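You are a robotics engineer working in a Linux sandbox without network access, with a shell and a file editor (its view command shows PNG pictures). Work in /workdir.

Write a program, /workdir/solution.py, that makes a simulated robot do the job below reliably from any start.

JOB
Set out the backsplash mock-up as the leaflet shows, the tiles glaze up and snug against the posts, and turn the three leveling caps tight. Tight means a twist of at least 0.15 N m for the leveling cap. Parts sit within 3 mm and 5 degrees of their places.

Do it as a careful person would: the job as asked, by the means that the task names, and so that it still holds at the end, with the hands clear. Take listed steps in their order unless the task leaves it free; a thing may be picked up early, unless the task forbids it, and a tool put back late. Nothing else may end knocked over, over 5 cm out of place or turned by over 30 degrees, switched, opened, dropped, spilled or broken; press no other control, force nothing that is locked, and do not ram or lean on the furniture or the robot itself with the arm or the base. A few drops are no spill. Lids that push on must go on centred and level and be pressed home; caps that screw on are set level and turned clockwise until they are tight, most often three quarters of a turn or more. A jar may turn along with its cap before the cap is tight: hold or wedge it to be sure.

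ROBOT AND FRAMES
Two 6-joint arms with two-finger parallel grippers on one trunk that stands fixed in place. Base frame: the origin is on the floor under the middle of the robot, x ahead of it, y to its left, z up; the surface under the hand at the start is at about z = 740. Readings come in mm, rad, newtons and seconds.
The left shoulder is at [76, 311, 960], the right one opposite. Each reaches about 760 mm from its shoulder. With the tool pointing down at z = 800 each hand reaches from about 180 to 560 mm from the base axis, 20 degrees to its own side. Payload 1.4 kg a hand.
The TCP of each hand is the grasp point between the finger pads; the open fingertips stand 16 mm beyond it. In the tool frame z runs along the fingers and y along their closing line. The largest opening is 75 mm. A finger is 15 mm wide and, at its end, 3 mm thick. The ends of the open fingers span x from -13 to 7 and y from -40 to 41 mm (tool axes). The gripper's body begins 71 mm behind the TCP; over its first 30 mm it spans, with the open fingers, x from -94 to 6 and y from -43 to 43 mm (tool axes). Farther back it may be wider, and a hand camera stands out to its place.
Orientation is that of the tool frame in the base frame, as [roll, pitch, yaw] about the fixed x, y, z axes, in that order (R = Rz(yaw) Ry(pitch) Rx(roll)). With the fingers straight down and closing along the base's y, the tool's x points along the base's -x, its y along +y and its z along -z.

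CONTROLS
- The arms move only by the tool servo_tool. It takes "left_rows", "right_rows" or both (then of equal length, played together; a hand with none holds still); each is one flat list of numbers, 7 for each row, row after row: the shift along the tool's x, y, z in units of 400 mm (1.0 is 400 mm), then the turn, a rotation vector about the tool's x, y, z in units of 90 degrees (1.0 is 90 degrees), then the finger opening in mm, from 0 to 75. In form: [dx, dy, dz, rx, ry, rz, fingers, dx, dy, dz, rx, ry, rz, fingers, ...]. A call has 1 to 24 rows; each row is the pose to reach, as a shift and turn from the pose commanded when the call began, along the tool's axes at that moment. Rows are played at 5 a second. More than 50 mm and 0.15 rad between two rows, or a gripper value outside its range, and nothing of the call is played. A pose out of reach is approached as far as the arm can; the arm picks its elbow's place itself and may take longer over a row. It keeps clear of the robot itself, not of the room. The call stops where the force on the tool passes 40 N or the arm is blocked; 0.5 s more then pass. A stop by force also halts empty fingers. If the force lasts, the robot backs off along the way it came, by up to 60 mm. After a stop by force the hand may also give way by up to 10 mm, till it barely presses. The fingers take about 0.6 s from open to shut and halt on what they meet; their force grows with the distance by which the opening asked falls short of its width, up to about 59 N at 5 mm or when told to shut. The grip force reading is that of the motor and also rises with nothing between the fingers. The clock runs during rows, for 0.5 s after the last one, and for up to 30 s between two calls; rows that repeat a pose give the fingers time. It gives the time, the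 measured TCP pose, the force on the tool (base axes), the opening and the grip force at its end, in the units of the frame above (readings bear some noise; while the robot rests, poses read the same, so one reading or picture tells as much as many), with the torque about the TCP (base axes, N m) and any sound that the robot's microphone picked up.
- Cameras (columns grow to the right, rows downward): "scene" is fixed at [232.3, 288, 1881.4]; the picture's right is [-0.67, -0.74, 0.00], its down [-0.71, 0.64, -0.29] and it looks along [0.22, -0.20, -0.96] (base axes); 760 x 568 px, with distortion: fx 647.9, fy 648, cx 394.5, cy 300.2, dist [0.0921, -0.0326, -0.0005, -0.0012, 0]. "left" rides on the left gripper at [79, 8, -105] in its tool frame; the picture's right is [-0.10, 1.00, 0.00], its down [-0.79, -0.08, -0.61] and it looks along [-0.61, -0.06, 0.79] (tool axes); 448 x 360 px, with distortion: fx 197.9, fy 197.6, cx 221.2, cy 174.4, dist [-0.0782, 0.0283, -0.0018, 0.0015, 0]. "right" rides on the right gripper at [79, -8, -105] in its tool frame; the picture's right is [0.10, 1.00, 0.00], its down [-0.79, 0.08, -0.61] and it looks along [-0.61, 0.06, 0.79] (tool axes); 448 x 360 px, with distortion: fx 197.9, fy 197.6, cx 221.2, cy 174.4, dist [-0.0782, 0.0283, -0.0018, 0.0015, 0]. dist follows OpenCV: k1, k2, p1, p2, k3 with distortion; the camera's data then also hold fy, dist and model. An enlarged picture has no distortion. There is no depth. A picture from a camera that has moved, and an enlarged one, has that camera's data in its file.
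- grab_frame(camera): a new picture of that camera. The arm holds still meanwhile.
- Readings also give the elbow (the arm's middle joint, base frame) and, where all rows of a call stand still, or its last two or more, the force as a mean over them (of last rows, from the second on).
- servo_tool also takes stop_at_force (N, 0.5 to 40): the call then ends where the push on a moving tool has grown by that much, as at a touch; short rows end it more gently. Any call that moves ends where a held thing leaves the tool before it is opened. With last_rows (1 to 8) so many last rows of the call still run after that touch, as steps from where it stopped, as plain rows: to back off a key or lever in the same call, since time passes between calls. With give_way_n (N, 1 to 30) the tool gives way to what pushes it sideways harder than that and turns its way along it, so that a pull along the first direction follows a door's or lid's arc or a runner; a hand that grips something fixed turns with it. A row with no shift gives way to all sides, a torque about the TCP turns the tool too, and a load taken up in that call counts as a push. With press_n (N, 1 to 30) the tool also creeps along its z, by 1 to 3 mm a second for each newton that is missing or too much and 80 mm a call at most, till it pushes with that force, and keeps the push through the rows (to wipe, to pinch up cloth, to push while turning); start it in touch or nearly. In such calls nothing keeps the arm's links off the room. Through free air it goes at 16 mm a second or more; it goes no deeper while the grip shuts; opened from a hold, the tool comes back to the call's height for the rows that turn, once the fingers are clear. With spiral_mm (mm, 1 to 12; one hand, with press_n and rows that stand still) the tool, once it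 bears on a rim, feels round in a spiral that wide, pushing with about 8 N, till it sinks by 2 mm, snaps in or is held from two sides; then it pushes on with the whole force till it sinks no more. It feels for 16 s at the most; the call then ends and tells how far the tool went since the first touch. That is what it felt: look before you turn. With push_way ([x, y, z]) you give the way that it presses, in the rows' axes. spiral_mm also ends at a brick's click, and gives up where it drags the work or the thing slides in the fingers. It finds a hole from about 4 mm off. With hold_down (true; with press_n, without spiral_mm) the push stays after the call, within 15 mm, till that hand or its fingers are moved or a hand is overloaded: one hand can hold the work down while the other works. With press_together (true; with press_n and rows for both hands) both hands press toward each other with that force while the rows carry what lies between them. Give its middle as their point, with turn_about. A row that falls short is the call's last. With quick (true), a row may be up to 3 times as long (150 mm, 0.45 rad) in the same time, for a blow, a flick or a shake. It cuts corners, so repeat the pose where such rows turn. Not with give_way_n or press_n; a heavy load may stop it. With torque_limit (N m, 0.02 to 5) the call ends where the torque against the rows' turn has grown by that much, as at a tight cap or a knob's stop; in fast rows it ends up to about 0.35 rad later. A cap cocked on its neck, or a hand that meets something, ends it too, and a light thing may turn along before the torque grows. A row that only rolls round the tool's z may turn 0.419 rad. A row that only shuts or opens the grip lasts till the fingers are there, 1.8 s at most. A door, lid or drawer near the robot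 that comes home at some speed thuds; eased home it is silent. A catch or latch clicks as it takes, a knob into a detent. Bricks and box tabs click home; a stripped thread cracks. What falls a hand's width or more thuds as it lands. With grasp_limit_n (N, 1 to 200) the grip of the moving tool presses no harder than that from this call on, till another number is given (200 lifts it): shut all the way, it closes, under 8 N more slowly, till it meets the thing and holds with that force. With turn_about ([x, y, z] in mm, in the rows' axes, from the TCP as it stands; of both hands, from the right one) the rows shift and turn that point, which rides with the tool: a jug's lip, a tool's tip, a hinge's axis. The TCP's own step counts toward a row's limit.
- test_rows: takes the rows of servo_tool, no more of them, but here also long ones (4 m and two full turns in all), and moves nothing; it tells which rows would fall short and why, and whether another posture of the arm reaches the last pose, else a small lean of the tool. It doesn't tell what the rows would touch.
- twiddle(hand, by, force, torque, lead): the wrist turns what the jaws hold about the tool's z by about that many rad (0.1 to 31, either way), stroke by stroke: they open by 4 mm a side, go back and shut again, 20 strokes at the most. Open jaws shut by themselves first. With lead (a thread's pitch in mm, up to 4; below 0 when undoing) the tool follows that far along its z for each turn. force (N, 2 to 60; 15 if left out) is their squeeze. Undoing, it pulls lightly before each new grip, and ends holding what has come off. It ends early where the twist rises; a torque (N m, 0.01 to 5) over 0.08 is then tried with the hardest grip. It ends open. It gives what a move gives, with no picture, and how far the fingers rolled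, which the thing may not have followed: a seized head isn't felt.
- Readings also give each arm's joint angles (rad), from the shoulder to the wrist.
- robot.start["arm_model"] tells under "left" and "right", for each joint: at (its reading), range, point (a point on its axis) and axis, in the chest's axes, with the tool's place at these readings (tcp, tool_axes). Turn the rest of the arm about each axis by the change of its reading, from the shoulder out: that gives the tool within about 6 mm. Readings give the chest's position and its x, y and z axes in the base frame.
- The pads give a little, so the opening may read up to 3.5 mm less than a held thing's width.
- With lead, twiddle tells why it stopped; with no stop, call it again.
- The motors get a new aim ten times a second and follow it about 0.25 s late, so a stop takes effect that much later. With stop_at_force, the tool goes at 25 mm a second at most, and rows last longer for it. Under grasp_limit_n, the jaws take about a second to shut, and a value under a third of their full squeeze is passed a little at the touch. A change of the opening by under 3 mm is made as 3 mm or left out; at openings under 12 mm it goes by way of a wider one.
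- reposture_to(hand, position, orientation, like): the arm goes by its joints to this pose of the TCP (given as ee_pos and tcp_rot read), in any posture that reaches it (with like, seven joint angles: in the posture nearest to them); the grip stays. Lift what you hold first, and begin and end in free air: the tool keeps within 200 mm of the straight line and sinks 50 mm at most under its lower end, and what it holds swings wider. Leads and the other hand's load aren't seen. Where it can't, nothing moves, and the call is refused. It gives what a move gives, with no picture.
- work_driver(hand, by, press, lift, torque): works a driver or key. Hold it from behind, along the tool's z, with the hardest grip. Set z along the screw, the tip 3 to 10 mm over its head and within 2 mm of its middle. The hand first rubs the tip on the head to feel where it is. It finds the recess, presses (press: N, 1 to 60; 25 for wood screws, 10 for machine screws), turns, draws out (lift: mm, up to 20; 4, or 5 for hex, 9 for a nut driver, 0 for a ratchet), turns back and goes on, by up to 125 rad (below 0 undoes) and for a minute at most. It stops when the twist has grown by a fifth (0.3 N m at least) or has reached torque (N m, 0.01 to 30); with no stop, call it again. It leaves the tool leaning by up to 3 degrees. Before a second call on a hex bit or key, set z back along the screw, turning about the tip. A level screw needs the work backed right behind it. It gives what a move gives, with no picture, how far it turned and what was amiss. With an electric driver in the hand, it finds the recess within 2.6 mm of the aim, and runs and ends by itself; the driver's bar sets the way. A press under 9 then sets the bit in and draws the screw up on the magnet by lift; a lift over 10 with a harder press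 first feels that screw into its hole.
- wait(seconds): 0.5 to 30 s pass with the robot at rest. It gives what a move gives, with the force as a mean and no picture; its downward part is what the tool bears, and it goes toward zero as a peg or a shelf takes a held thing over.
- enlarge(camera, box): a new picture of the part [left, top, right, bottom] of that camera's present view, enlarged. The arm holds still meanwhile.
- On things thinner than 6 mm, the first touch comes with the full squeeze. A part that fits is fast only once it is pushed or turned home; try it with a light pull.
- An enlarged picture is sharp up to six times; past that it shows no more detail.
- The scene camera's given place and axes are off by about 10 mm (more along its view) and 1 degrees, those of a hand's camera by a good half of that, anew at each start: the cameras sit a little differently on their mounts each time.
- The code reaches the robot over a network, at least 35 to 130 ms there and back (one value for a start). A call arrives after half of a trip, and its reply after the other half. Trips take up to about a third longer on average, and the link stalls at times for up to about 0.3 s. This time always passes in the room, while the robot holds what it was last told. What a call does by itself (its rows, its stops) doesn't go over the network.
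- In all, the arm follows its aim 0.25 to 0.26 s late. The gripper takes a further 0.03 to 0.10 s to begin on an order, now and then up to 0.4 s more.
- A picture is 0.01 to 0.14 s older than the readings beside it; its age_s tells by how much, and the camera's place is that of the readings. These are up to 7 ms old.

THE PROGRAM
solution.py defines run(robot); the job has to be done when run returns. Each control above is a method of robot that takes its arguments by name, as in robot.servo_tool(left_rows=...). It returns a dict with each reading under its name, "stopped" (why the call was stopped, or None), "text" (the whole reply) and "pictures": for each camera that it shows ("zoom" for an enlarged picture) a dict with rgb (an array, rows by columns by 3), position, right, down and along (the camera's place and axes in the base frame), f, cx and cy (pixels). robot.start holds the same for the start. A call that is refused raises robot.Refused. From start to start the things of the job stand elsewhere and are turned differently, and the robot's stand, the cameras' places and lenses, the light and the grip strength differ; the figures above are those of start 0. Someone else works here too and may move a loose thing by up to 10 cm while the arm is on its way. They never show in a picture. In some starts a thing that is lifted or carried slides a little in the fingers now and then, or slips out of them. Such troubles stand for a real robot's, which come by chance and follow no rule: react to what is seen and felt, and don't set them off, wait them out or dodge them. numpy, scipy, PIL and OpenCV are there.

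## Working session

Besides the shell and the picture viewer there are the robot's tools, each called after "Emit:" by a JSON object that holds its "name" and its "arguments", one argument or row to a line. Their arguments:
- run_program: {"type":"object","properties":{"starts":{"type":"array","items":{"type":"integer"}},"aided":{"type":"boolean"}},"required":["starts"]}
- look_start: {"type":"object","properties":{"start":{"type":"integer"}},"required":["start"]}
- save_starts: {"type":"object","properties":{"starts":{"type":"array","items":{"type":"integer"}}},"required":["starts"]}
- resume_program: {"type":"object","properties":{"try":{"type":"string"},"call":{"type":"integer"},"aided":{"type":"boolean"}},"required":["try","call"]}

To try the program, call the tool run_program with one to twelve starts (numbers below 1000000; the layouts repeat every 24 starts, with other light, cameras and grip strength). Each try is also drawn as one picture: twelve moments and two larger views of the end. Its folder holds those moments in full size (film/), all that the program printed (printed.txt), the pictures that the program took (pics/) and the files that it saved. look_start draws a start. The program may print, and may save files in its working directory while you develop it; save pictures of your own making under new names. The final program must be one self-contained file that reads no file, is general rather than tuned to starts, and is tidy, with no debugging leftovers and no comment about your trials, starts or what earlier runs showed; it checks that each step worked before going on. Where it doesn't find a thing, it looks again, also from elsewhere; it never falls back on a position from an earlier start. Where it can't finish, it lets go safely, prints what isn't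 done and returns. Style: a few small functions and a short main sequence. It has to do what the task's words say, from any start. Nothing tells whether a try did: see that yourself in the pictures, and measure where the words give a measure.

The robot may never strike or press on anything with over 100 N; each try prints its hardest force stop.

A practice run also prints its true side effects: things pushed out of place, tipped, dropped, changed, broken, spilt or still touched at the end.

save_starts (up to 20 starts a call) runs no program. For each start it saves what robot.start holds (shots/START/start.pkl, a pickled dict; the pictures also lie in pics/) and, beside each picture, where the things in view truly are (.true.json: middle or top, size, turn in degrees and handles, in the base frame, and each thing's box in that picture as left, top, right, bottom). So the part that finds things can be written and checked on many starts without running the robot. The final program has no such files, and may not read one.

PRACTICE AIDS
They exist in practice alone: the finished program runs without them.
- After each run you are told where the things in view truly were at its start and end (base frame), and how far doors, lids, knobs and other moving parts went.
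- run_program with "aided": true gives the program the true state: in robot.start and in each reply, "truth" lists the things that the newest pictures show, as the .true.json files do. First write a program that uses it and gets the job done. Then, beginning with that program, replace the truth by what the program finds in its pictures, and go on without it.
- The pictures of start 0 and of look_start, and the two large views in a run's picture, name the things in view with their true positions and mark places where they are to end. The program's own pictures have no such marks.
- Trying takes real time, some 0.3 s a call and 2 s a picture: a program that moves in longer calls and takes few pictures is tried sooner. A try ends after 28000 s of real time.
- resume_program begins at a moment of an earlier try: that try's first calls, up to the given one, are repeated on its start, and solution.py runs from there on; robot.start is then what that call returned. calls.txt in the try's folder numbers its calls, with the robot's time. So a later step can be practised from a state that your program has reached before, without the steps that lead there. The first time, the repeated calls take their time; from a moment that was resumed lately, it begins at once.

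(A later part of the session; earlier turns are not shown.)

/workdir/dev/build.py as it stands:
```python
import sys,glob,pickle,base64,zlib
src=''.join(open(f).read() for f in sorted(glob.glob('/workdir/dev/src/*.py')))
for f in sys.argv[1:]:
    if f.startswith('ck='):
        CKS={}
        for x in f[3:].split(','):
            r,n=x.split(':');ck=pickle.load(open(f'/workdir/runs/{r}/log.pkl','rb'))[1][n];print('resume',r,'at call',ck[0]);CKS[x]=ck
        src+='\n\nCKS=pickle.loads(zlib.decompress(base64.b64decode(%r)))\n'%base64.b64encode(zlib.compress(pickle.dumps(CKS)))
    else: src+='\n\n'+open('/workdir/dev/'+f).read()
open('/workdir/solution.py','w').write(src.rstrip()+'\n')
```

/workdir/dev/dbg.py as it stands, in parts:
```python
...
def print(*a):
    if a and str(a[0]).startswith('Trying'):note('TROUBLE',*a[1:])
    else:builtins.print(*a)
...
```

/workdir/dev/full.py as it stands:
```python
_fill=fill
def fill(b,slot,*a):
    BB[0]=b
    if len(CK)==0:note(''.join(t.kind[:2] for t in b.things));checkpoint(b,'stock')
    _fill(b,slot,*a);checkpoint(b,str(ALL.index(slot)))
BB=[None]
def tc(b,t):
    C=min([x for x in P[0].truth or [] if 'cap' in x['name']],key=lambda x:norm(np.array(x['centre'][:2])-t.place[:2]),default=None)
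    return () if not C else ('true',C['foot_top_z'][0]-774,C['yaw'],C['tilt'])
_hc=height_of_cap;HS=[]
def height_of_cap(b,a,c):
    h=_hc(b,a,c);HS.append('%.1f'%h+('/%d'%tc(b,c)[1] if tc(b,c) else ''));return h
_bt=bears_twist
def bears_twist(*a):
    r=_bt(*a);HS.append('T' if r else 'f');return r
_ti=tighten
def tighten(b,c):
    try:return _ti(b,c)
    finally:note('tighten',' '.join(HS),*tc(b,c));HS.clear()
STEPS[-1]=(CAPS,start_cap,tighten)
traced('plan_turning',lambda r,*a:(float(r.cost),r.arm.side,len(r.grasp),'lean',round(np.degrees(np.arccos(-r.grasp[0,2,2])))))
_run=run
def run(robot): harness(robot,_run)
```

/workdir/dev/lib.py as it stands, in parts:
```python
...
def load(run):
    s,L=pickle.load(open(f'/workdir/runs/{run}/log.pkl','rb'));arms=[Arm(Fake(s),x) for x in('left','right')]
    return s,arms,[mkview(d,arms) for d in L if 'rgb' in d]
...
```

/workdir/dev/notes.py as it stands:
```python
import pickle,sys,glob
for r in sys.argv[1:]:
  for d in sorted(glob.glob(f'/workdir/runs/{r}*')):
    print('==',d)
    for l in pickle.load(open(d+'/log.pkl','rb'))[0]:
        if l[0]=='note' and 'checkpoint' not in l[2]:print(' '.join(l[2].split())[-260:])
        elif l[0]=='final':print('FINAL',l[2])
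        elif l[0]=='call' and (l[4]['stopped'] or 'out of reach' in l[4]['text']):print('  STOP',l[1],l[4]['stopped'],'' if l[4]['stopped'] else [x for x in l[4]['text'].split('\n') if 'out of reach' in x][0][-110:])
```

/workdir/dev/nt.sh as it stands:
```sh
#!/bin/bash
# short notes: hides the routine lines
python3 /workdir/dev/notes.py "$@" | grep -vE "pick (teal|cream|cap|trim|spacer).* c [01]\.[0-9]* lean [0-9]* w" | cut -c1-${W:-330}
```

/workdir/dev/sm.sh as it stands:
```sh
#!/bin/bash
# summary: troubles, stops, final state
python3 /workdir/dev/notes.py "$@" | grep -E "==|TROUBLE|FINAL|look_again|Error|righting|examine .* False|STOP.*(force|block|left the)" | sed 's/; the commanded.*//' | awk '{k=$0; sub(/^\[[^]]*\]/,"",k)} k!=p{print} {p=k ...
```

```bash
cd /workdir/dev; python3 - <<'EOF'
import pickle,numpy as np
np.set_printoptions(precision=3,suppress=True,linewidth=200)
L,_=pickle.load(open('/workdir/runs/047_start68/log.pkl','rb'))
for l in L:
    if 88<=l[1]<=109:
        if l[0]=='call':print(l[1],l[2],l[4].get('stopped'),l[4]['text'][:130].replace('\n',' '))
        if l[0]=='aim':print('    aim',l[3],l[4])
        if l[0]=='note':print(l[2])
EOF
./nt.sh 047_start68 | head -20
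```

```text
88 servo_tool None time: 160.9 left_ee_pos: [416.9, 461.9, 777.9] left_tcp_rot: [-2.996, 0.602, 2.131] left_contact_force: [0.9, 0.3, 0.0] left_ft_to
    aim [ 0.572  0.808 -0.02   0.966 -0.595  1.682] [ 0.571  0.807 -0.019  0.966 -0.593  1.683]
89 servo_tool None time: 163.0 left_ee_pos: [415.1, 460.6, 760.3] left_tcp_rot: [-2.981, 0.602, 2.14] left_contact_force: [-2.7, -1.8, -0.5] left_ft_
    aim [ 0.572  0.842 -0.008  0.922 -0.595  1.682] [ 0.571  0.847 -0.011  0.929 -0.593  1.682]
90 servo_tool None time: 164.5 left_ee_pos: [415.3, 460.9, 760.2] left_tcp_rot: [-2.985, 0.602, 2.138] left_contact_force: [-1.9, -0.6, 0.4] left_mea
    aim [ 0.572  0.842 -0.008  0.922 -0.595  1.682] [ 0.571  0.846 -0.008  0.925 -0.593  1.682]
91 servo_tool None time: 166.5 left_ee_pos: [415.2, 459.9, 783.9] left_tcp_rot: [-2.978, 0.602, 2.141] left_contact_force: [1.9, 2.1, 0.3] left_ft_to
    aim [ 0.57   0.793 -0.028  0.998 -0.6    1.681] [ 0.569  0.799 -0.029  0.997 -0.593  1.681]
[91 t166] pick teal tile l c 3.01 lean 35  w 49.00  [ 0.2  0.  -0.1  0.  -0.   0. ]
92 servo_tool None time: 171.9 left_ee_pos: [553.9, 52.9, 797.8] left_tcp_rot: [3.086, 0.588, 1.416] left_contact_force: [-4.9, 1.8, -0.7] left_mean 
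93 servo_tool None time: 172.7 left_ee_pos: [554.4, 53.4, 798.0] left_tcp_rot: [3.081, 0.59, 1.414] left_contact_force: [0.4, 0.2, -0.9] left_ft_torq
    aim [-0.366  1.168 -0.834  1.012 -0.565  1.288] [-0.368  1.168 -0.805  0.999 -0.559  1.281]
96 servo_tool None time: 174.8 left_ee_pos: [556.3, 51.3, 780.9] left_tcp_rot: [3.081, 0.59, 1.414] left_contact_force: [-1.2, 1.0, -1.2] left_ft_tor
    aim [-0.369  1.196 -0.812  0.957 -0.566  1.28 ] [-0.37   1.204 -0.808  0.965 -0.559  1.279]
97 servo_tool None time: 177.0 left_ee_pos: [558.9, 52.3, 797.8] left_tcp_rot: [3.087, 0.592, 1.416] left_contact_force: [-1.4, 0.2, -1.4] left_ft_to
    aim [-0.367  1.194 -0.885  1.032 -0.566  1.281] [-0.366  1.215 -0.899  1.052 -0.563  1.285]
98 wait None time: 178.8 left_ee_pos: [558.8, 52.1, 798.0] left_tcp_rot: [3.087, 0.592, 1.416] left_contact_force: [0.7, -0.3, -1.8] left_mean 
99 servo_tool None time: 180.4 left_ee_pos: [561.4, 51.3, 793.4] left_tcp_rot: [3.056, 0.594, 1.404] left_contact_force: [7.1, -2.2, 0.1] left_ft_tor
    aim [-0.368  1.206 -0.845  0.98  -0.566  1.28 ] [-0.367  1.188 -0.823  0.974 -0.558  1.278]
100 wait None time: 182.2 left_ee_pos: [560.8, 50.5, 793.1] left_tcp_rot: [3.058, 0.594, 1.403] left_contact_force: [0.2, -0.2, -0.1] left_mean 
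101 servo_tool None time: 184.1 left_ee_pos: [557.6, 53.3, 797.0] left_tcp_rot: [3.081, 0.59, 1.415] left_contact_force: [11.2, -3.8, -1.5] left_ft_to
    aim [-0.368  1.184 -0.857  1.014 -0.566  1.281] [-0.366  1.192 -0.849  1.02  -0.559  1.283]
102 wait None time: 185.9 left_ee_pos: [556.9, 52.6, 796.0] left_tcp_rot: [3.082, 0.59, 1.415] left_contact_force: [3.1, -0.6, -1.9] left_mean f
103 servo_tool None time: 187.7 left_ee_pos: [556.8, 52.9, 781.3] left_tcp_rot: [3.088, 0.588, 1.419] left_contact_force: [4.2, -0.9, -1.8] left_ft_to
    aim [-0.368  1.199 -0.82   0.964 -0.566  1.28 ] [-0.367  1.213 -0.829  0.984 -0.558  1.281]
104 servo_tool None time: 189.9 left_ee_pos: [558.8, 50.7, 798.5] left_tcp_rot: [3.088, 0.588, 1.417] left_contact_force: [4.3, -1.2, -3.0] left_ft_to
    aim [-0.369  1.197 -0.894  1.037 -0.565  1.279] [-0.37   1.221 -0.914  1.06  -0.558  1.28 ]
105 wait None time: 191.7 left_ee_pos: [558.8, 50.9, 798.3] left_tcp_rot: [3.089, 0.588, 1.419] left_contact_force: [0.9, 0.5, -1.3] left_mean f
106 servo_tool None time: 193.3 left_ee_pos: [561.3, 51.0, 792.4] left_tcp_rot: [3.061, 0.594, 1.405] left_contact_force: [-5.2, 1.7, 0.7] left_ft_tor
    aim [-0.369  1.209 -0.853  0.985 -0.565  1.279] [-0.367  1.197 -0.839  0.985 -0.559  1.279]
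107 wait None time: 195.1 left_ee_pos: [561.3, 50.9, 792.5] left_tcp_rot: [3.061, 0.594, 1.405] left_contact_force: [-4.2, 1.2, -0.3] left_mean 
108 servo_tool None time: 196.9 left_ee_pos: [557.1, 51.4, 797.7] left_tcp_rot: [3.079, 0.59, 1.412] left_contact_force: [5.6, -2.0, -1.5] left_ft_tor
    aim [-0.37   1.185 -0.862  1.017 -0.565  1.278] [-0.369  1.19  -0.848  1.018 -0.559  1.281]
109 wait None time: 198.7 left_ee_pos: [557.0, 51.4, 797.4] left_tcp_rot: [3.079, 0.59, 1.414] left_contact_force: [0.6, -0.3, -1.6] left_mean f
[109 t199] TROUBLE the left hand does not come to rest where it should
== /workdir/runs/047_start68
[72 t126] boletetetetecrhahatrspspcacacabl
[77 t140] examine teal tile True [577.1 500.2] vs exp [76.2 30.3 -1.1]
[91 t166] pick teal tile l c 3.01 lean 35 w 49.00 [ 0.2 0. -0.1 0. -0. 0. ]
[109 t199] TROUBLE the left hand does not come to rest where it should
[129 t244] pick teal tile r c 2.26 lean 35 w 49.00 [-0.2 0. 0.3 0. -0.3 0. ]
[133 t252] held [0.92] [ 1.6 -0.3 0.4 -0.2 0.2 -0.2]
[154 t291] inspect teal tile [-52. 27.] [-0.5 0.5 -0.2 0.2] true-me None
[162 t311] pick teal tile l c 2.60 lean 5 stage w 49.30 [-2.1 0. -1.4 0. -0.3 0. ]
[198 t386] inspect teal tile [52. 27.] [ 0.9 0.4 0.2 -1.2] true-me None
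[210 t408] pick half tile r c 3.98 lean 5 stage w 47.00 exp 48 [-0.5 -0. -0.9 0. -0.3 0. ]
[226 t447] pick half tile l c 1.98 lean 15 w 49.30 exp 50 [-0.4 0. -1.1 0. -0.2 0. ]
[249 t491] inspect half tile [-130. 27.] [-0.8 1.3 0.2 -0.2] true-me None
[260 t510] drag half tile l to [567.1 92.4] got [564.4 93.7]
[263 t512] inspect half tile [-130. 27.] [-0.6 1.2 0.1 -0.2] true-me None
[275 t532] drag half tile l to [566.8 91.8] got [566.4 93.4]
[278 t534] inspect half tile [-130. 27.] [-0.6 1.2 0.2 -0.2] true-me None
[288 t556] pick half tile r c 0.33 lean 25 w 48.70 exp 50 [ 0.5 0. 0.5 0. -0.1 0. ]
[305 t588] inspect half tile [130. 27.] [ 0.4 -0.6 0.1 -0.7] true-me None
[337 t645] inspect cream tile [ 0. -27.] [ -0.6 -20.5 -0.2 -0.6] true-me None
```

```bash
cd /workdir/dev; cp -r src src_v49; python3 build.py dbg.py full.py
```

```text
(no output)
```

Emit:
{"name": "run_program", "arguments": {
  "starts": [71,72,73,74,76,77,78,79,80,81,82,83]
}}

```text
start 71: the program ran to its end; ended at 2080 s after 987 calls; force stops 0; side effects: none; picture: runs/050_start71/film.png
truly, at the start (base frame, mm): tile mock-up board middle [496.0, -65.0, 769.0], turned -86.0 degrees; cream half tile middle [703.0, -449.0, 745.0], turned 131.0 degrees; teal subway tile middle [337.0, 131.0, 745.0], turned -64.0 degrees; teal subway tile middle [568.0, 325.0, 745.0], turned 66.0 degrees; cream half tile middle [521.0, -451.0, 745.0], turned -68.0 degrees; teal subway tile middle [741.0, 202.0, 745.0], turned -161.0 degrees; cream subway tile middle [564.0, 191.0, 745.0], turned -90.0 degrees; teal subway tile middle [296.0, 314.0, 745.0], turned 84.0 degrees; joint spacer middle [413.0, -520.0, 752.0], turned -174.0 degrees; joint spacer middle [625.0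, -287.0, 749.0], turned -127.0 degrees; edge trim middle [625.0, -12.0, 745.0], turned 94.0 degrees; leveling cap middle [354.0, -242.0, 757.0], turned -147.0 degrees; leveling cap middle [275.0, -301.0, 757.0], turned 69.0 degrees; leveling cap middle [416.0, -347.0, 757.0], turned 98.0 degrees
truly, at the end (base frame, mm): tile mock-up board middle [495.0, -66.0, 769.0], turned -86.0 degrees; cream half tile middle [531.0, -194.0, 769.0], turned -87.0 degrees; teal subway tile middle [526.0, -116.0, 769.0], turned -87.0 degrees; teal subway tile middle [518.0, -12.0, 769.0], turned -86.0 degrees; cream half tile middle [512.0, 66.0, 769.0], turned 95.0 degrees; teal subway tile middle [476.0, -172.0, 769.0], turned -86.0 degrees; cream subway tile middle [468.0, -68.0, 769.0], turned -86.0 degrees; teal subway tile middle [461.0, 37.0, 769.0], turned -86.0 degrees; joint spacer middle [469.0, -121.0, 778.0], turned -86.0 degrees; joint spacer middle [461.0, -16.0, 778.0], turned 93.0 degrees; edge trim middle [436.0, -70.0, 769.0], turned 94.0 degrees; leveling cap middle [488.0, 38.0, 791.0], turned -27.0 degrees; leveling cap middle [503.0, -170.0, 791.0], turned 155.0 degrees; leveling cap middle [495.0, -66.0, 791.0], turned -143.0 degrees
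calls 986 t 2080.3

start 72: the program ran to its end; ended at 2068 s after 952 calls; force stops 0; side effects: none; picture: runs/050_start72/film.png
truly, at the start (base frame, mm): tile mock-up board middle [477.0, 31.0, 769.0], turned -95.0 degrees; cream half tile middle [697.0, -362.0, 745.0], turned -111.0 degrees; teal subway tile middle [284.0, 285.0, 745.0], turned -13.0 degrees; teal subway tile middle [610.0, 473.0, 745.0], turned -100.0 degrees; cream half tile middle [477.0, -342.0, 745.0], turned -80.0 degrees; teal subway tile middle [642.0, 271.0, 745.0], turned 9.0 degrees; cream subway tile middle [499.0, 312.0, 745.0], turned -57.0 degrees; teal subway tile middle [496.0, 516.0, 745.0], turned -154.0 degrees; joint spacer middle [687.0, -270.0, 752.0], turned -119.0 degrees; joint spacer middle [308.0, -391.0, 752.0], turned 157.0 degrees; edge trim middle [307.0, -77.0, 745.0], turned -102.0 degrees; leveling cap middle [391.0, -272.0, 757.0], turned 101.0 degrees; leveling cap middle [388.0, -363.0, 757.0], turned 162.0 degrees; leveling cap middle [407.0, -437.0, 757.0], turned -70.0 degrees
truly, at the end (base frame, mm): tile mock-up board middle [477.0, 30.0, 769.0], turned -95.0 degrees; cream half tile middle [493.0, -102.0, 769.0], turned 85.0 degrees; teal subway tile middle [459.0, 136.0, 769.0], turned 85.0 degrees; teal subway tile middle [441.0, -71.0, 769.0], turned 85.0 degrees; cream half tile middle [515.0, 157.0, 769.0], turned -95.0 degrees; teal subway tile middle [509.0, 79.0, 769.0], turned -94.0 degrees; cream subway tile middle [450.0, 32.0, 769.0], turned -95.0 degrees; teal subway tile middle [500.0, -25.0, 769.0], turned 85.0 degrees; joint spacer middle [453.0, 84.0, 778.0], turned -95.0 degrees; joint spacer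 middle [443.0, -19.0, 778.0], turned 85.0 degrees; edge trim middle [418.0, 35.0, 769.0], turned -95.0 degrees; leveling cap middle [486.0, 133.0, 791.0], turned -135.0 degrees; leveling cap middle [468.0, -74.0, 791.0], turned -37.0 degrees; leveling cap middle [477.0, 30.0, 791.0], turned 86.0 degrees
calls 951 t 2068.3

start 73: the program ran to its end; ended at 1934 s after 908 calls; force stops 0; side effects: none; picture: runs/050_start73/film.png
truly, at the start (base frame, mm): tile mock-up board middle [466.0, -37.0, 769.0], turned -90.0 degrees; cream half tile middle [480.0, -395.0, 745.0], turned 163.0 degrees; teal subway tile middle [424.0, 251.0, 745.0], turned -87.0 degrees; teal subway tile middle [662.0, 444.0, 745.0], turned 8.0 degrees; cream half tile middle [572.0, -392.0, 745.0], turned -43.0 degrees; teal subway tile middle [653.0, 205.0, 745.0], turned 101.0 degrees; cream subway tile middle [551.0, 254.0, 745.0], turned -107.0 degrees; teal subway tile middle [343.0, 394.0, 745.0], turned -95.0 degrees; joint spacer middle [689.0, -437.0, 752.0], turned 56.0 degrees; joint spacer middle [613.0, -72.0, 752.0], turned -68.0 degrees; edge trim middle [322.0, 56.0, 745.0], turned -78.0 degrees; leveling cap middle [267.0, -281.0, 757.0], turned 11.0 degrees; leveling cap middle [395.0, -372.0, 757.0], turned -43.0 degrees; leveling cap middle [349.0, -484.0, 757.0], turned -122.0 degrees
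truly, at the end (base frame, mm): tile mock-up board middle [465.0, -38.0, 769.0], turned -90.0 degrees; cream half tile middle [492.0, -168.0, 769.0], turned -90.0 degrees; teal subway tile middle [492.0, 15.0, 769.0], turned -90.0 degrees; teal subway tile middle [438.0, 67.0, 769.0], turned -90.0 degrees; cream half tile middle [492.0, 92.0, 769.0], turned 90.0 degrees; teal subway tile middle [438.0, -141.0, 769.0], turned 90.0 degrees; cream subway tile middle [438.0, -38.0, 769.0], turned 90.0 degrees; teal subway tile middle [492.0, -89.0, 769.0], turned 90.0 degrees; joint spacer middle [436.0, 14.0, 778.0], turned 90.0 degrees; joint spacer middle [436.0, -90.0, 778.0], turned -90.0 degrees; edge trim middle [405.0, -37.0, 769.0], turned -90.0 degrees; leveling cap middle [465.0, -142.0, 791.0], turned 102.0 degrees; leveling cap middle [465.0, -38.0, 791.0], turned 73.0 degrees; leveling cap middle [465.0, 66.0, 791.0], turned 62.0 degrees
calls 907 t 1934.2

start 74: the program ran to its end; ended at 2065 s after 1033 calls; force stops 0; side effects: none; picture: runs/050_start74/film.png
truly, at the start (base frame, mm): tile mock-up board middle [468.0, -120.0, 769.0], turned -90.0 degrees; cream half tile middle [557.0, -482.0, 745.0], turned -92.0 degrees; teal subway tile middle [311.0, 109.0, 745.0], turned 104.0 degrees; teal subway tile middle [474.0, 283.0, 745.0], turned 130.0 degrees; cream half tile middle [457.0, -454.0, 745.0], turned -92.0 degrees; teal subway tile middle [604.0, 217.0, 745.0], turned 57.0 degrees; cream subway tile middle [460.0, 145.0, 745.0], turned -119.0 degrees; teal subway tile middle [280.0, 292.0, 745.0], turned 140.0 degrees; joint spacer middle [266.0, -288.0, 752.0], turned 54.0 degrees; joint spacer middle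 [732.0, -482.0, 752.0], turned -59.0 degrees; edge trim middle [636.0, -259.0, 745.0], turned -96.0 degrees; leveling cap middle [250.0, -224.0, 757.0], turned 5.0 degrees; leveling cap middle [283.0, -368.0, 757.0], turned 31.0 degrees; leveling cap middle [359.0, -487.0, 757.0], turned -165.0 degrees
truly, at the end (base frame, mm): tile mock-up board middle [467.0, -121.0, 769.0], turned -90.0 degrees; cream half tile middle [495.0, -251.0, 769.0], turned 90.0 degrees; teal subway tile middle [494.0, -69.0, 769.0], turned 90.0 degrees; teal subway tile middle [494.0, -173.0, 769.0], turned 90.0 degrees; cream half tile middle [495.0, 9.0, 769.0], turned 90.0 degrees; teal subway tile middle [441.0, -17.0, 769.0], turned -90.0 degrees; cream subway tile middle [440.0, -121.0, 769.0], turned 90.0 degrees; teal subway tile middle [440.0, -225.0, 769.0], turned -90.0 degrees; joint spacer middle [436.0, -173.0, 778.0], turned 90.0 degrees; joint spacer middle [439.0, -69.0, 778.0], turned -90.0 degrees; edge trim middle [408.0, -120.0, 769.0], turned 90.0 degrees; leveling cap middle [467.0, -225.0, 791.0], turned -100.0 degrees; leveling cap middle [467.0, -121.0, 791.0], turned -37.0 degrees
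calls 1032 t 2064.7

start 76: the program ran to its end; ended at 1905 s after 899 calls; force stops 0; side effects: none; picture: runs/050_start76/film.png
truly, at the start (base frame, mm): tile mock-up board middle [489.0, -131.0, 769.0], turned -94.0 degrees; cream half tile middle [625.0, -418.0, 745.0], turned 7.0 degrees; teal subway tile middle [318.0, 44.0, 745.0], turned -92.0 degrees; teal subway tile middle [532.0, 404.0, 745.0], turned -107.0 degrees; cream half tile middle [513.0, -560.0, 745.0], turned -31.0 degrees; teal subway tile middle [647.0, 248.0, 745.0], turned 6.0 degrees; cream subway tile middle [440.0, 139.0, 745.0], turned 83.0 degrees; teal subway tile middle [308.0, 255.0, 745.0], turned -90.0 degrees; joint spacer middle [665.0, -502.0, 752.0], turned -22.0 degrees; joint spacer middle [439.0, -376.0, 749.0], turned -169.0 degrees; edge trim middle [688.0, -291.0, 745.0], turned -86.0 degrees; leveling cap middle [263.0, -218.0, 757.0], turned 99.0 degrees; leveling cap middle [440.0, -468.0, 757.0], turned 47.0 degrees; leveling cap middle [388.0, -564.0, 757.0], turned -13.0 degrees
truly, at the end (base frame, mm): tile mock-up board middle [488.0, -130.0, 769.0], turned -94.0 degrees; cream half tile middle [525.0, -3.0, 769.0], turned 86.0 degrees; teal subway tile middle [520.0, -81.0, 769.0], turned -94.0 degrees; teal subway tile middle [469.0, -25.0, 769.0], turned 86.0 degrees; cream half tile middle [505.0, -262.0, 769.0], turned 85.0 degrees; teal subway tile middle [454.0, -232.0, 769.0], turned -94.0 degrees; cream subway tile middle [461.0, -128.0, 769.0], turned 85.0 degrees; teal subway tile middle [511.0, -185.0, 769.0], turned -95.0 degrees; joint spacer middle [456.0, -180.0, 778.0], turned 85.0 degrees; joint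 spacer middle [462.0, -76.0, 778.0], turned -94.0 degrees; edge trim middle [428.0, -126.0, 769.0], turned 86.0 degrees; leveling cap middle [480.0, -234.0, 791.0], turned 0.0 degrees; leveling cap middle [488.0, -130.0, 791.0], turned -22.0 degrees; leveling cap middle [496.0, -27.0, 791.0], turned 155.0 degrees
calls 898 t 1904.4

start 77: the program ran to its end; ended at 2083 s after 955 calls; force stops 0; side effects: none; picture: runs/050_start77/film.png
truly, at the start (base frame, mm): tile mock-up board middle [474.0, -83.0, 769.0], turned -88.0 degrees; cream half tile middle [629.0, -455.0, 745.0], turned -82.0 degrees; teal subway tile middle [263.0, 140.0, 745.0], turned -10.0 degrees; teal subway tile middle [379.0, 369.0, 745.0], turned -96.0 degrees; cream half tile middle [426.0, -478.0, 745.0], turned 171.0 degrees; teal subway tile middle [617.0, 221.0, 745.0], turned 89.0 degrees; cream subway tile middle [516.0, 201.0, 745.0], turned -143.0 degrees; teal subway tile middle [347.0, 231.0, 745.0], turned 157.0 degrees; joint spacer middle [400.0, -556.0, 752.0], turned 64.0 degrees; joint spacer middle [516.0, -436.0, 752.0], turned -85.0 degrees; edge trim middle [611.0, -67.0, 745.0], turned -82.0 degrees; leveling cap middle [410.0, -310.0, 757.0], turned -162.0 degrees; leveling cap middle [283.0, -268.0, 757.0], turned -22.0 degrees; leveling cap middle [423.0, -400.0, 757.0], turned -11.0 degrees
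truly, at the end (base frame, mm): tile mock-up board middle [473.0, -83.0, 769.0], turned -88.0 degrees; cream half tile middle [504.0, -212.0, 769.0], turned 91.0 degrees; teal subway tile middle [502.0, -134.0, 769.0], turned -89.0 degrees; teal subway tile middle [499.0, -30.0, 769.0], turned 93.0 degrees; cream half tile middle [496.0, 48.0, 769.0], turned -88.0 degrees; teal subway tile middle [450.0, -188.0, 769.0], turned 92.0 degrees; cream subway tile middle [446.0, -84.0, 769.0], turned 92.0 degrees; teal subway tile middle [443.0, 20.0, 769.0], turned 92.0 degrees; joint spacer middle [444.0, -136.0, 778.0], turned 92.0 degrees; joint spacer middle [442.0, -32.0, 778.0], turned -88.0 degrees; edge trim middle [413.0, -84.0, 769.0], turned -88.0 degrees; leveling cap middle [470.0, 21.0, 791.0], turned -18.0 degrees; leveling cap middle [476.0, -187.0, 791.0], turned 72.0 degrees; leveling cap middle [473.0, -83.0, 791.0], turned 78.0 degrees
calls 954 t 2083.3

start 78: the program ran to its end; ended at 2427 s after 1185 calls; force stops 0; side effects: none; picture: runs/050_start78/film.png
truly, at the start (base frame, mm): tile mock-up board middle [460.0, 73.0, 769.0], turned -89.0 degrees; cream half tile middle [531.0, -298.0, 745.0], turned 142.0 degrees; teal subway tile middle [279.0, 293.0, 745.0], turned 122.0 degrees; teal subway tile middle [342.0, 448.0, 745.0], turned 136.0 degrees; cream half tile middle [442.0, -372.0, 745.0], turned -71.0 degrees; teal subway tile middle [621.0, 325.0, 745.0], turned 141.0 degrees; cream subway tile middle [476.0, 377.0, 745.0], turned -84.0 degrees; teal subway tile middle [468.0, 556.0, 745.0], turned -91.0 degrees; joint spacer middle [650.0, -244.0, 752.0], turned -73.0 degrees; joint spacer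 middle [337.0, -131.0, 752.0], turned 137.0 degrees; edge trim middle [653.0, 55.0, 745.0], turned -88.0 degrees; leveling cap middle [313.0, -31.0, 757.0], turned -121.0 degrees; leveling cap middle [273.0, -132.0, 757.0], turned 114.0 degrees; leveling cap middle [297.0, -275.0, 757.0], turned -62.0 degrees
truly, at the end (base frame, mm): tile mock-up board middle [459.0, 74.0, 769.0], turned -89.0 degrees; cream half tile middle [483.0, 204.0, 769.0], turned -89.0 degrees; teal subway tile middle [429.0, 177.0, 769.0], turned -89.0 degrees; teal subway tile middle [485.0, 126.0, 769.0], turned 92.0 degrees; cream half tile middle [489.0, -56.0, 769.0], turned 91.0 degrees; teal subway tile middle [434.0, -31.0, 769.0], turned 91.0 degrees; cream subway tile middle [432.0, 72.0, 769.0], turned 91.0 degrees; teal subway tile middle [487.0, 22.0, 769.0], turned 91.0 degrees; joint spacer middle [426.0, 125.0, 778.0], turned -89.0 degrees; joint spacer middle [431.0, 21.0, 778.0], turned 91.0 degrees; edge trim middle [399.0, 72.0, 769.0], turned -89.0 degrees; leveling cap middle [459.0, 74.0, 791.0], turned -38.0 degrees; leveling cap middle [456.0, 178.0, 791.0], turned -174.0 degrees; leveling cap middle [461.0, -30.0, 791.0], turned -104.0 degrees
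calls 1184 t 2426.7

start 79: the program ran to its end; ended at 2110 s after 992 calls; force stops 9, the hardest at 40 N; side effects: none; picture: runs/050_start79/film.png
truly, at the start (base frame, mm): tile mock-up board middle [486.0, -82.0, 769.0], turned -86.0 degrees; cream half tile middle [764.0, -390.0, 745.0], turned -14.0 degrees; teal subway tile middle [311.0, 116.0, 745.0], turned 14.0 degrees; teal subway tile middle [578.0, 372.0, 745.0], turned -85.0 degrees; cream half tile middle [543.0, -455.0, 745.0], turned 1.0 degrees; teal subway tile middle [647.0, 229.0, 745.0], turned -93.0 degrees; cream subway tile middle [443.0, 192.0, 745.0], turned -88.0 degrees; teal subway tile middle [457.0, 329.0, 745.0], turned -55.0 degrees; joint spacer middle [715.0, -258.0, 752.0], turned 172.0 degrees; joint spacer middle [685.0, -315.0, 752.0], turned -103.0 degrees; edge trim middle [642.0, -72.0, 745.0], turned -103.0 degrees; leveling cap middle [386.0, -340.0, 757.0], turned 169.0 degrees; leveling cap middle [466.0, -319.0, 757.0], turned -146.0 degrees; leveling cap middle [403.0, -499.0, 757.0], turned 69.0 degrees
truly, at the end (base frame, mm): tile mock-up board middle [485.0, -83.0, 769.0], turned -86.0 degrees; cream half tile middle [521.0, -211.0, 769.0], turned 94.0 degrees; teal subway tile middle [515.0, -133.0, 769.0], turned 94.0 degrees; teal subway tile middle [451.0, 19.0, 769.0], turned 94.0 degrees; cream half tile middle [503.0, 48.0, 769.0], turned 94.0 degrees; teal subway tile middle [465.0, -188.0, 769.0], turned -86.0 degrees; cream subway tile middle [458.0, -84.0, 769.0], turned -86.0 degrees; teal subway tile middle [508.0, -29.0, 769.0], turned -86.0 degrees; joint spacer middle [449.0, -33.0, 778.0], turned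 -86.0 degrees; joint spacer middle [460.0, -136.0, 778.0], turned -86.0 degrees; edge trim middle [425.0, -87.0, 769.0], turned -86.0 degrees; leveling cap middle [492.0, -187.0, 791.0], turned -104.0 degrees; leveling cap middle [485.0, -83.0, 791.0], turned 108.0 degrees; leveling cap middle [478.0, 21.0, 791.0], turned -118.0 degrees
calls 991 t 2109.6

start 80: the program ran to its end; ended at 2046 s after 1074 calls; force stops 0; side effects: none; picture: runs/050_start80/film.png
truly, at the start (base frame, mm): tile mock-up board middle [468.0, 80.0, 769.0], turned -90.0 degrees; cream half tile middle [698.0, -276.0, 745.0], turned -120.0 degrees; teal subway tile middle [311.0, 274.0, 745.0], turned 49.0 degrees; teal subway tile middle [445.0, 581.0, 745.0], turned 45.0 degrees; cream half tile middle [473.0, -310.0, 745.0], turned -112.0 degrees; teal subway tile middle [637.0, 293.0, 745.0], turned -129.0 degrees; cream subway tile middle [505.0, 336.0, 745.0], turned -72.0 degrees; teal subway tile middle [268.0, 491.0, 745.0], turned 68.0 degrees; joint spacer middle [356.0, -60.0, 752.0], turned 48.0 degrees; joint spacer middle [409.0, -204.0, 752.0], turned -90.0 degrees; edge trim middle [599.0, 5.0, 745.0], turned -81.0 degrees; leveling cap middle [272.0, -139.0, 757.0], turned -54.0 degrees; leveling cap middle [362.0, -217.0, 757.0], turned -79.0 degrees; leveling cap middle [401.0, -307.0, 757.0], turned -63.0 degrees
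truly, at the end (base frame, mm): tile mock-up board middle [466.0, 80.0, 769.0], turned -90.0 degrees; cream half tile middle [493.0, -51.0, 769.0], turned -91.0 degrees; teal subway tile middle [493.0, 28.0, 769.0], turned -90.0 degrees; teal subway tile middle [493.0, 132.0, 769.0], turned -90.0 degrees; cream half tile middle [493.0, 210.0, 769.0], turned 90.0 degrees; teal subway tile middle [439.0, -24.0, 769.0], turned 90.0 degrees; cream subway tile middle [439.0, 80.0, 769.0], turned 90.0 degrees; teal subway tile middle [439.0, 184.0, 769.0], turned 90.0 degrees; joint spacer middle [435.0, 28.0, 778.0], turned 90.0 degrees; joint spacer middle [435.0, 132.0, 778.0], turned -90.0 degrees; edge trim middle [406.0, 79.0, 769.0], turned -90.0 degrees; leveling cap middle [466.0, 80.0, 791.0], turned -15.0 degrees; leveling cap middle [466.0, 184.0, 791.0], turned 8.0 degrees; leveling cap middle [466.0, -24.0, 791.0], turned 52.0 degrees
calls 1073 t 2045.6

start 81: the program ran to its end; ended at 2389 s after 1182 calls; force stops 0; side effects: none; picture: runs/050_start81/film.png
truly, at the start (base frame, mm): tile mock-up board middle [538.0, 36.0, 769.0], turned -91.0 degrees; cream half tile middle [645.0, -331.0, 745.0], turned 34.0 degrees; teal subway tile middle [365.0, 175.0, 745.0], turned -126.0 degrees; teal subway tile middle [605.0, 514.0, 745.0], turned -76.0 degrees; cream half tile middle [512.0, -328.0, 745.0], turned -71.0 degrees; teal subway tile middle [730.0, 336.0, 745.0], turned -28.0 degrees; cream subway tile middle [457.0, 299.0, 745.0], turned -79.0 degrees; teal subway tile middle [293.0, 352.0, 745.0], turned -33.0 degrees; joint spacer middle [425.0, -70.0, 752.0], turned 92.0 degrees; joint spacer middle [472.0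, -417.0, 752.0], turned 127.0 degrees; edge trim middle [693.0, -2.0, 745.0], turned -88.0 degrees; leveling cap middle [352.0, -126.0, 757.0], turned -142.0 degrees; leveling cap middle [432.0, -211.0, 757.0], turned 88.0 degrees; leveling cap middle [397.0, -378.0, 757.0], turned 32.0 degrees
truly, at the end (base frame, mm): tile mock-up board middle [537.0, 36.0, 769.0], turned -91.0 degrees; cream half tile middle [561.0, -94.0, 769.0], turned 89.0 degrees; teal subway tile middle [565.0, 88.0, 769.0], turned 90.0 degrees; teal subway tile middle [508.0, -67.0, 769.0], turned 89.0 degrees; cream half tile middle [566.0, 165.0, 769.0], turned 89.0 degrees; teal subway tile middle [511.0, 140.0, 769.0], turned -91.0 degrees; cream subway tile middle [510.0, 36.0, 769.0], turned -91.0 degrees; teal subway tile middle [563.0, -17.0, 769.0], turned -91.0 degrees; joint spacer middle [507.0, 88.0, 778.0], turned 89.0 degrees; joint spacer middle [505.0, -16.0, 778.0], turned 89.0 degrees; edge trim middle [477.0, 37.0, 769.0], turned 89.0 degrees; leveling cap middle [537.0, 36.0, 791.0], turned -32.0 degrees; leveling cap middle [538.0, 140.0, 791.0], turned 143.0 degrees; leveling cap middle [535.0, -68.0, 791.0], turned -170.0 degrees
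calls 1181 t 2388.6

start 82: the program ran to its end; ended at 2029 s after 973 calls; force stops 0; side effects: none; picture: runs/050_start82/film.png
truly, at the start (base frame, mm): tile mock-up board middle [490.0, 67.0, 769.0], turned -86.0 degrees; cream half tile middle [558.0, -303.0, 745.0], turned -12.0 degrees; teal subway tile middle [263.0, 313.0, 745.0], turned 67.0 degrees; teal subway tile middle [531.0, 530.0, 745.0], turned 90.0 degrees; cream half tile middle [459.0, -288.0, 745.0], turned -105.0 degrees; teal subway tile middle [640.0, 420.0, 745.0], turned 48.0 degrees; cream subway tile middle [467.0, 392.0, 745.0], turned -73.0 degrees; teal subway tile middle [242.0, 531.0, 745.0], turned -76.0 degrees; joint spacer middle [262.0, -175.0, 752.0], turned 74.0 degrees; joint spacer middle [721.0, -322.0, 752.0], turned 0.0 degrees; edge trim middle [632.0, 18.0, 745.0], turned -84.0 degrees; leveling cap middle [335.0, -44.0, 757.0], turned -132.0 degrees; leveling cap middle [385.0, -198.0, 757.0], turned 158.0 degrees; leveling cap middle [347.0, -313.0, 757.0], turned -55.0 degrees
truly, at the end (base frame, mm): tile mock-up board middle [488.0, 67.0, 769.0], turned -86.0 degrees; cream half tile middle [525.0, -61.0, 769.0], turned 94.0 degrees; teal subway tile middle [453.0, 169.0, 769.0], turned -86.0 degrees; teal subway tile middle [519.0, 17.0, 769.0], turned -86.0 degrees; cream half tile middle [505.0, 199.0, 769.0], turned 95.0 degrees; teal subway tile middle [470.0, -38.0, 769.0], turned -86.0 degrees; cream subway tile middle [461.0, 65.0, 769.0], turned 94.0 degrees; teal subway tile middle [511.0, 121.0, 769.0], turned 95.0 degrees; joint spacer middle [463.0, 13.0, 778.0], turned 94.0 degrees; joint spacer middle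 [455.0, 117.0, 778.0], turned 94.0 degrees; edge trim middle [429.0, 63.0, 769.0], turned -85.0 degrees; leveling cap middle [488.0, 67.0, 791.0], turned 19.0 degrees; leveling cap middle [480.0, 171.0, 791.0], turned -115.0 degrees; leveling cap middle [496.0, -37.0, 791.0], turned 80.0 degrees
calls 972 t 2029.1

start 83: the program ran to its end; ended at 2256 s after 1071 calls; force stops 0; side effects: none; picture: runs/050_start83/film.png
truly, at the start (base frame, mm): tile mock-up board middle [488.0, -70.0, 769.0], turned -97.0 degrees; cream half tile middle [712.0, -556.0, 745.0], turned 117.0 degrees; teal subway tile middle [383.0, 234.0, 745.0], turned -90.0 degrees; teal subway tile middle [486.0, 347.0, 745.0], turned -85.0 degrees; cream half tile middle [538.0, -552.0, 745.0], turned -81.0 degrees; teal subway tile middle [679.0, 276.0, 745.0], turned 132.0 degrees; cream subway tile middle [538.0, 204.0, 745.0], turned -85.0 degrees; teal subway tile middle [320.0, 377.0, 745.0], turned 62.0 degrees; joint spacer middle [601.0, -435.0, 752.0], turned 124.0 degrees; joint spacer middle [666.0, -287.0, 752.0], turned 105.0 degrees; edge trim middle [653.0, -77.0, 745.0], turned -89.0 degrees; leveling cap middle [417.0, -304.0, 757.0], turned -60.0 degrees; leveling cap middle [492.0, -363.0, 757.0], turned 177.0 degrees; leveling cap middle [448.0, -436.0, 757.0], turned -160.0 degrees
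truly, at the end (base frame, mm): tile mock-up board middle [487.0, -70.0, 769.0], turned -97.0 degrees; cream half tile middle [498.0, -203.0, 769.0], turned -97.0 degrees; teal subway tile middle [519.0, -22.0, 769.0], turned -97.0 degrees; teal subway tile middle [508.0, -125.0, 769.0], turned -98.0 degrees; cream half tile middle [529.0, 55.0, 769.0], turned 83.0 degrees; teal subway tile middle [448.0, -171.0, 769.0], turned 84.0 degrees; cream subway tile middle [460.0, -67.0, 769.0], turned -97.0 degrees; teal subway tile middle [472.0, 37.0, 769.0], turned -97.0 degrees; joint spacer middle [464.0, -15.0, 778.0], turned 83.0 degrees; joint spacer middle [450.0, -119.0, 778.0], turned 83.0 degrees; edge trim middle [427.0, -63.0, 769.0], turned -97.0 degrees; leveling cap middle [474.0, -173.0, 791.0], turned -179.0 degrees; leveling cap middle [487.0, -70.0, 791.0], turned -146.0 degrees; leveling cap middle [499.0, 33.0, 791.0], turned 3.0 degrees
calls 1070 t 2256.2
```

```bash
cd /workdir/dev; W=170 ./sm.sh 050 | grep -v "left the tool"; ./nt.sh 050_start74 | tail -22 | cut -c1-200
```

```text
== /workdir/runs/050_start71
[339 t661] TROUBLE the teal tile is not in the fingers
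[426 t822] plan_righting spacer 12.17 tilt 106 to 106
[457 t871] plan_righting spacer 12.67 tilt 106 to 106
[470 t898] plan_righting spacer 5.17 tilt 106 to 50
== /workdir/runs/050_start72
[569 t1143] TROUBLE the trim does not find its pins
== /workdir/runs/050_start73
[264 t517] TROUBLE the teal tile is not in the fingers
== /workdir/runs/050_start74
[790 t1468] TROUBLE the cap is not where it was
== /workdir/runs/050_start76
[332 t628] plan_righting spacer 3.90 tilt 105 to 30
[380 t712] plan_righting spacer 3.81 tilt 105 to 30
== /workdir/runs/050_start77
[189 t387] TROUBLE the half tile is not in the fingers
== /workdir/runs/050_start78
[747 t1378] TROUBLE the trim is not in the fingers
== /workdir/runs/050_start79
  STOP 207 stopped in row 5 (right hand): the force on the tool passed its limit at 40 N (the readings are from after the stop)
  STOP 209 stopped in row 6 (right hand): the force on the tool passed its limit at 40 N (the readings are from after the stop)
  STOP 211 stopped in row 4 (right hand): the force on the tool passed its limit at 40 N (the readings are from after the stop)
  STOP 213 stopped in row 4 (right hand): the force on the tool passed its limit at 40 N (the readings are from after the stop)
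  STOP 215 stopped in row 3 (right hand): the force on the tool passed its limit at 40 N (the readings are from after the stop)
  STOP 217 stopped in row 3 (right hand): the force on the tool passed its limit at 40 N (the readings are from after the stop)
  STOP 219 stopped in row 5 (right hand): the force on the tool passed its limit at 40 N (the readings are from after the stop)
  STOP 221 stopped in row 3 (right hand): the force on the tool passed its limit at 40 N (the readings are from after the stop)
  STOP 223 stopped in row 3 (right hand): the force on the tool passed its limit at 40 N (the readings are from after the stop)
[233 t444] TROUBLE the half tile is not in the fingers
== /workdir/runs/050_start80
== /workdir/runs/050_start81
[186 t367] TROUBLE the half tile is not where it was
[696 t1307] TROUBLE the trim is not where it was
== /workdir/runs/050_start82
[158 t320] TROUBLE the half tile is not where it was
== /workdir/runs/050_start83
[473 t879] look_again [('spacer', array([ 609., -438.]))]
[629 t1097] inspect cream tile [ 0. -27.] [ 0.4 -0. -0.2 0.4] true-me None
[632 t1100] inspect teal tile [-104. -27.] [ 0.1 0.4 -0.3 0.5] true-me None
[635 t1105] inspect teal tile [104. -27.] [-0.3 -0.4 -0.1 0.2] true-me None
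[638 t1108] inspect spacer [ 52. -30.] [ 0.1 -0.6 0.1 0.7] true-me None
[642 t1115] end True [-0.2 -0.4 -1. 0.4 -0.1 0.3] true-me None
[665 t1159] hole_miss -165.00 [-0.9 0.5 0. ] tilt None
[668 t1164] hole_miss 165.00 [-0.7 0.7 0. ] tilt None
[691 t1214] lower_into 7.43 [ 1.9 -2.6 26.6] [-1. -0.5 -0.3]
[697 t1230] plan_turning 0.75 right 16 lean 0
  STOP 771 stopped in row 9 (right hand): the torque grew by the amount asked; the commanded pose is now the measured one 
  STOP 776 stopped in row 3 (right hand): the torque grew by the amount asked; the commanded pose is now the measured one 
[785 t1452] tighten 11.9 10.1 8.7 7.6 6.2 4.9 3.7 2.8 1.3 0.0 0.0 0.0 T
[790 t1468] TROUBLE the cap is not where it was
[795 t1480] examine cap True [ 360.7 -405.1] vs exp [-90.7 29.9 -11.4]
[816 t1520] lower_into 5.80 [-103.5 -1. 28.2] [-0.5 -0.2 -0.4]
[822 t1536] plan_turning 1.13 right 16 lean 15
  STOP 894 stopped in row 13 (right hand): the torque grew by the amount asked; the commanded pose is now the measured one 
[910 t1764] tighten 11.9 10.2 9.5 7.7 6.7 5.6 3.6 2.5 1.5 0.5 0.0 0.0 T
[933 t1798] lower_into 5.03 [104.2 -1.9 28.9] [-0.9 -0.1 -0.3]
[939 t1814] plan_turning 0.75 right 16 lean 0
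  STOP 1018 stopped in row 23 (right hand): the held thing left the tool; the commanded pose is now the measured one 
[1027 t2053] tighten 12.0 11.1 10.3 9.1 8.4 7.2 5.9 3.8 2.3 1.9 2.2 0.9 T
```

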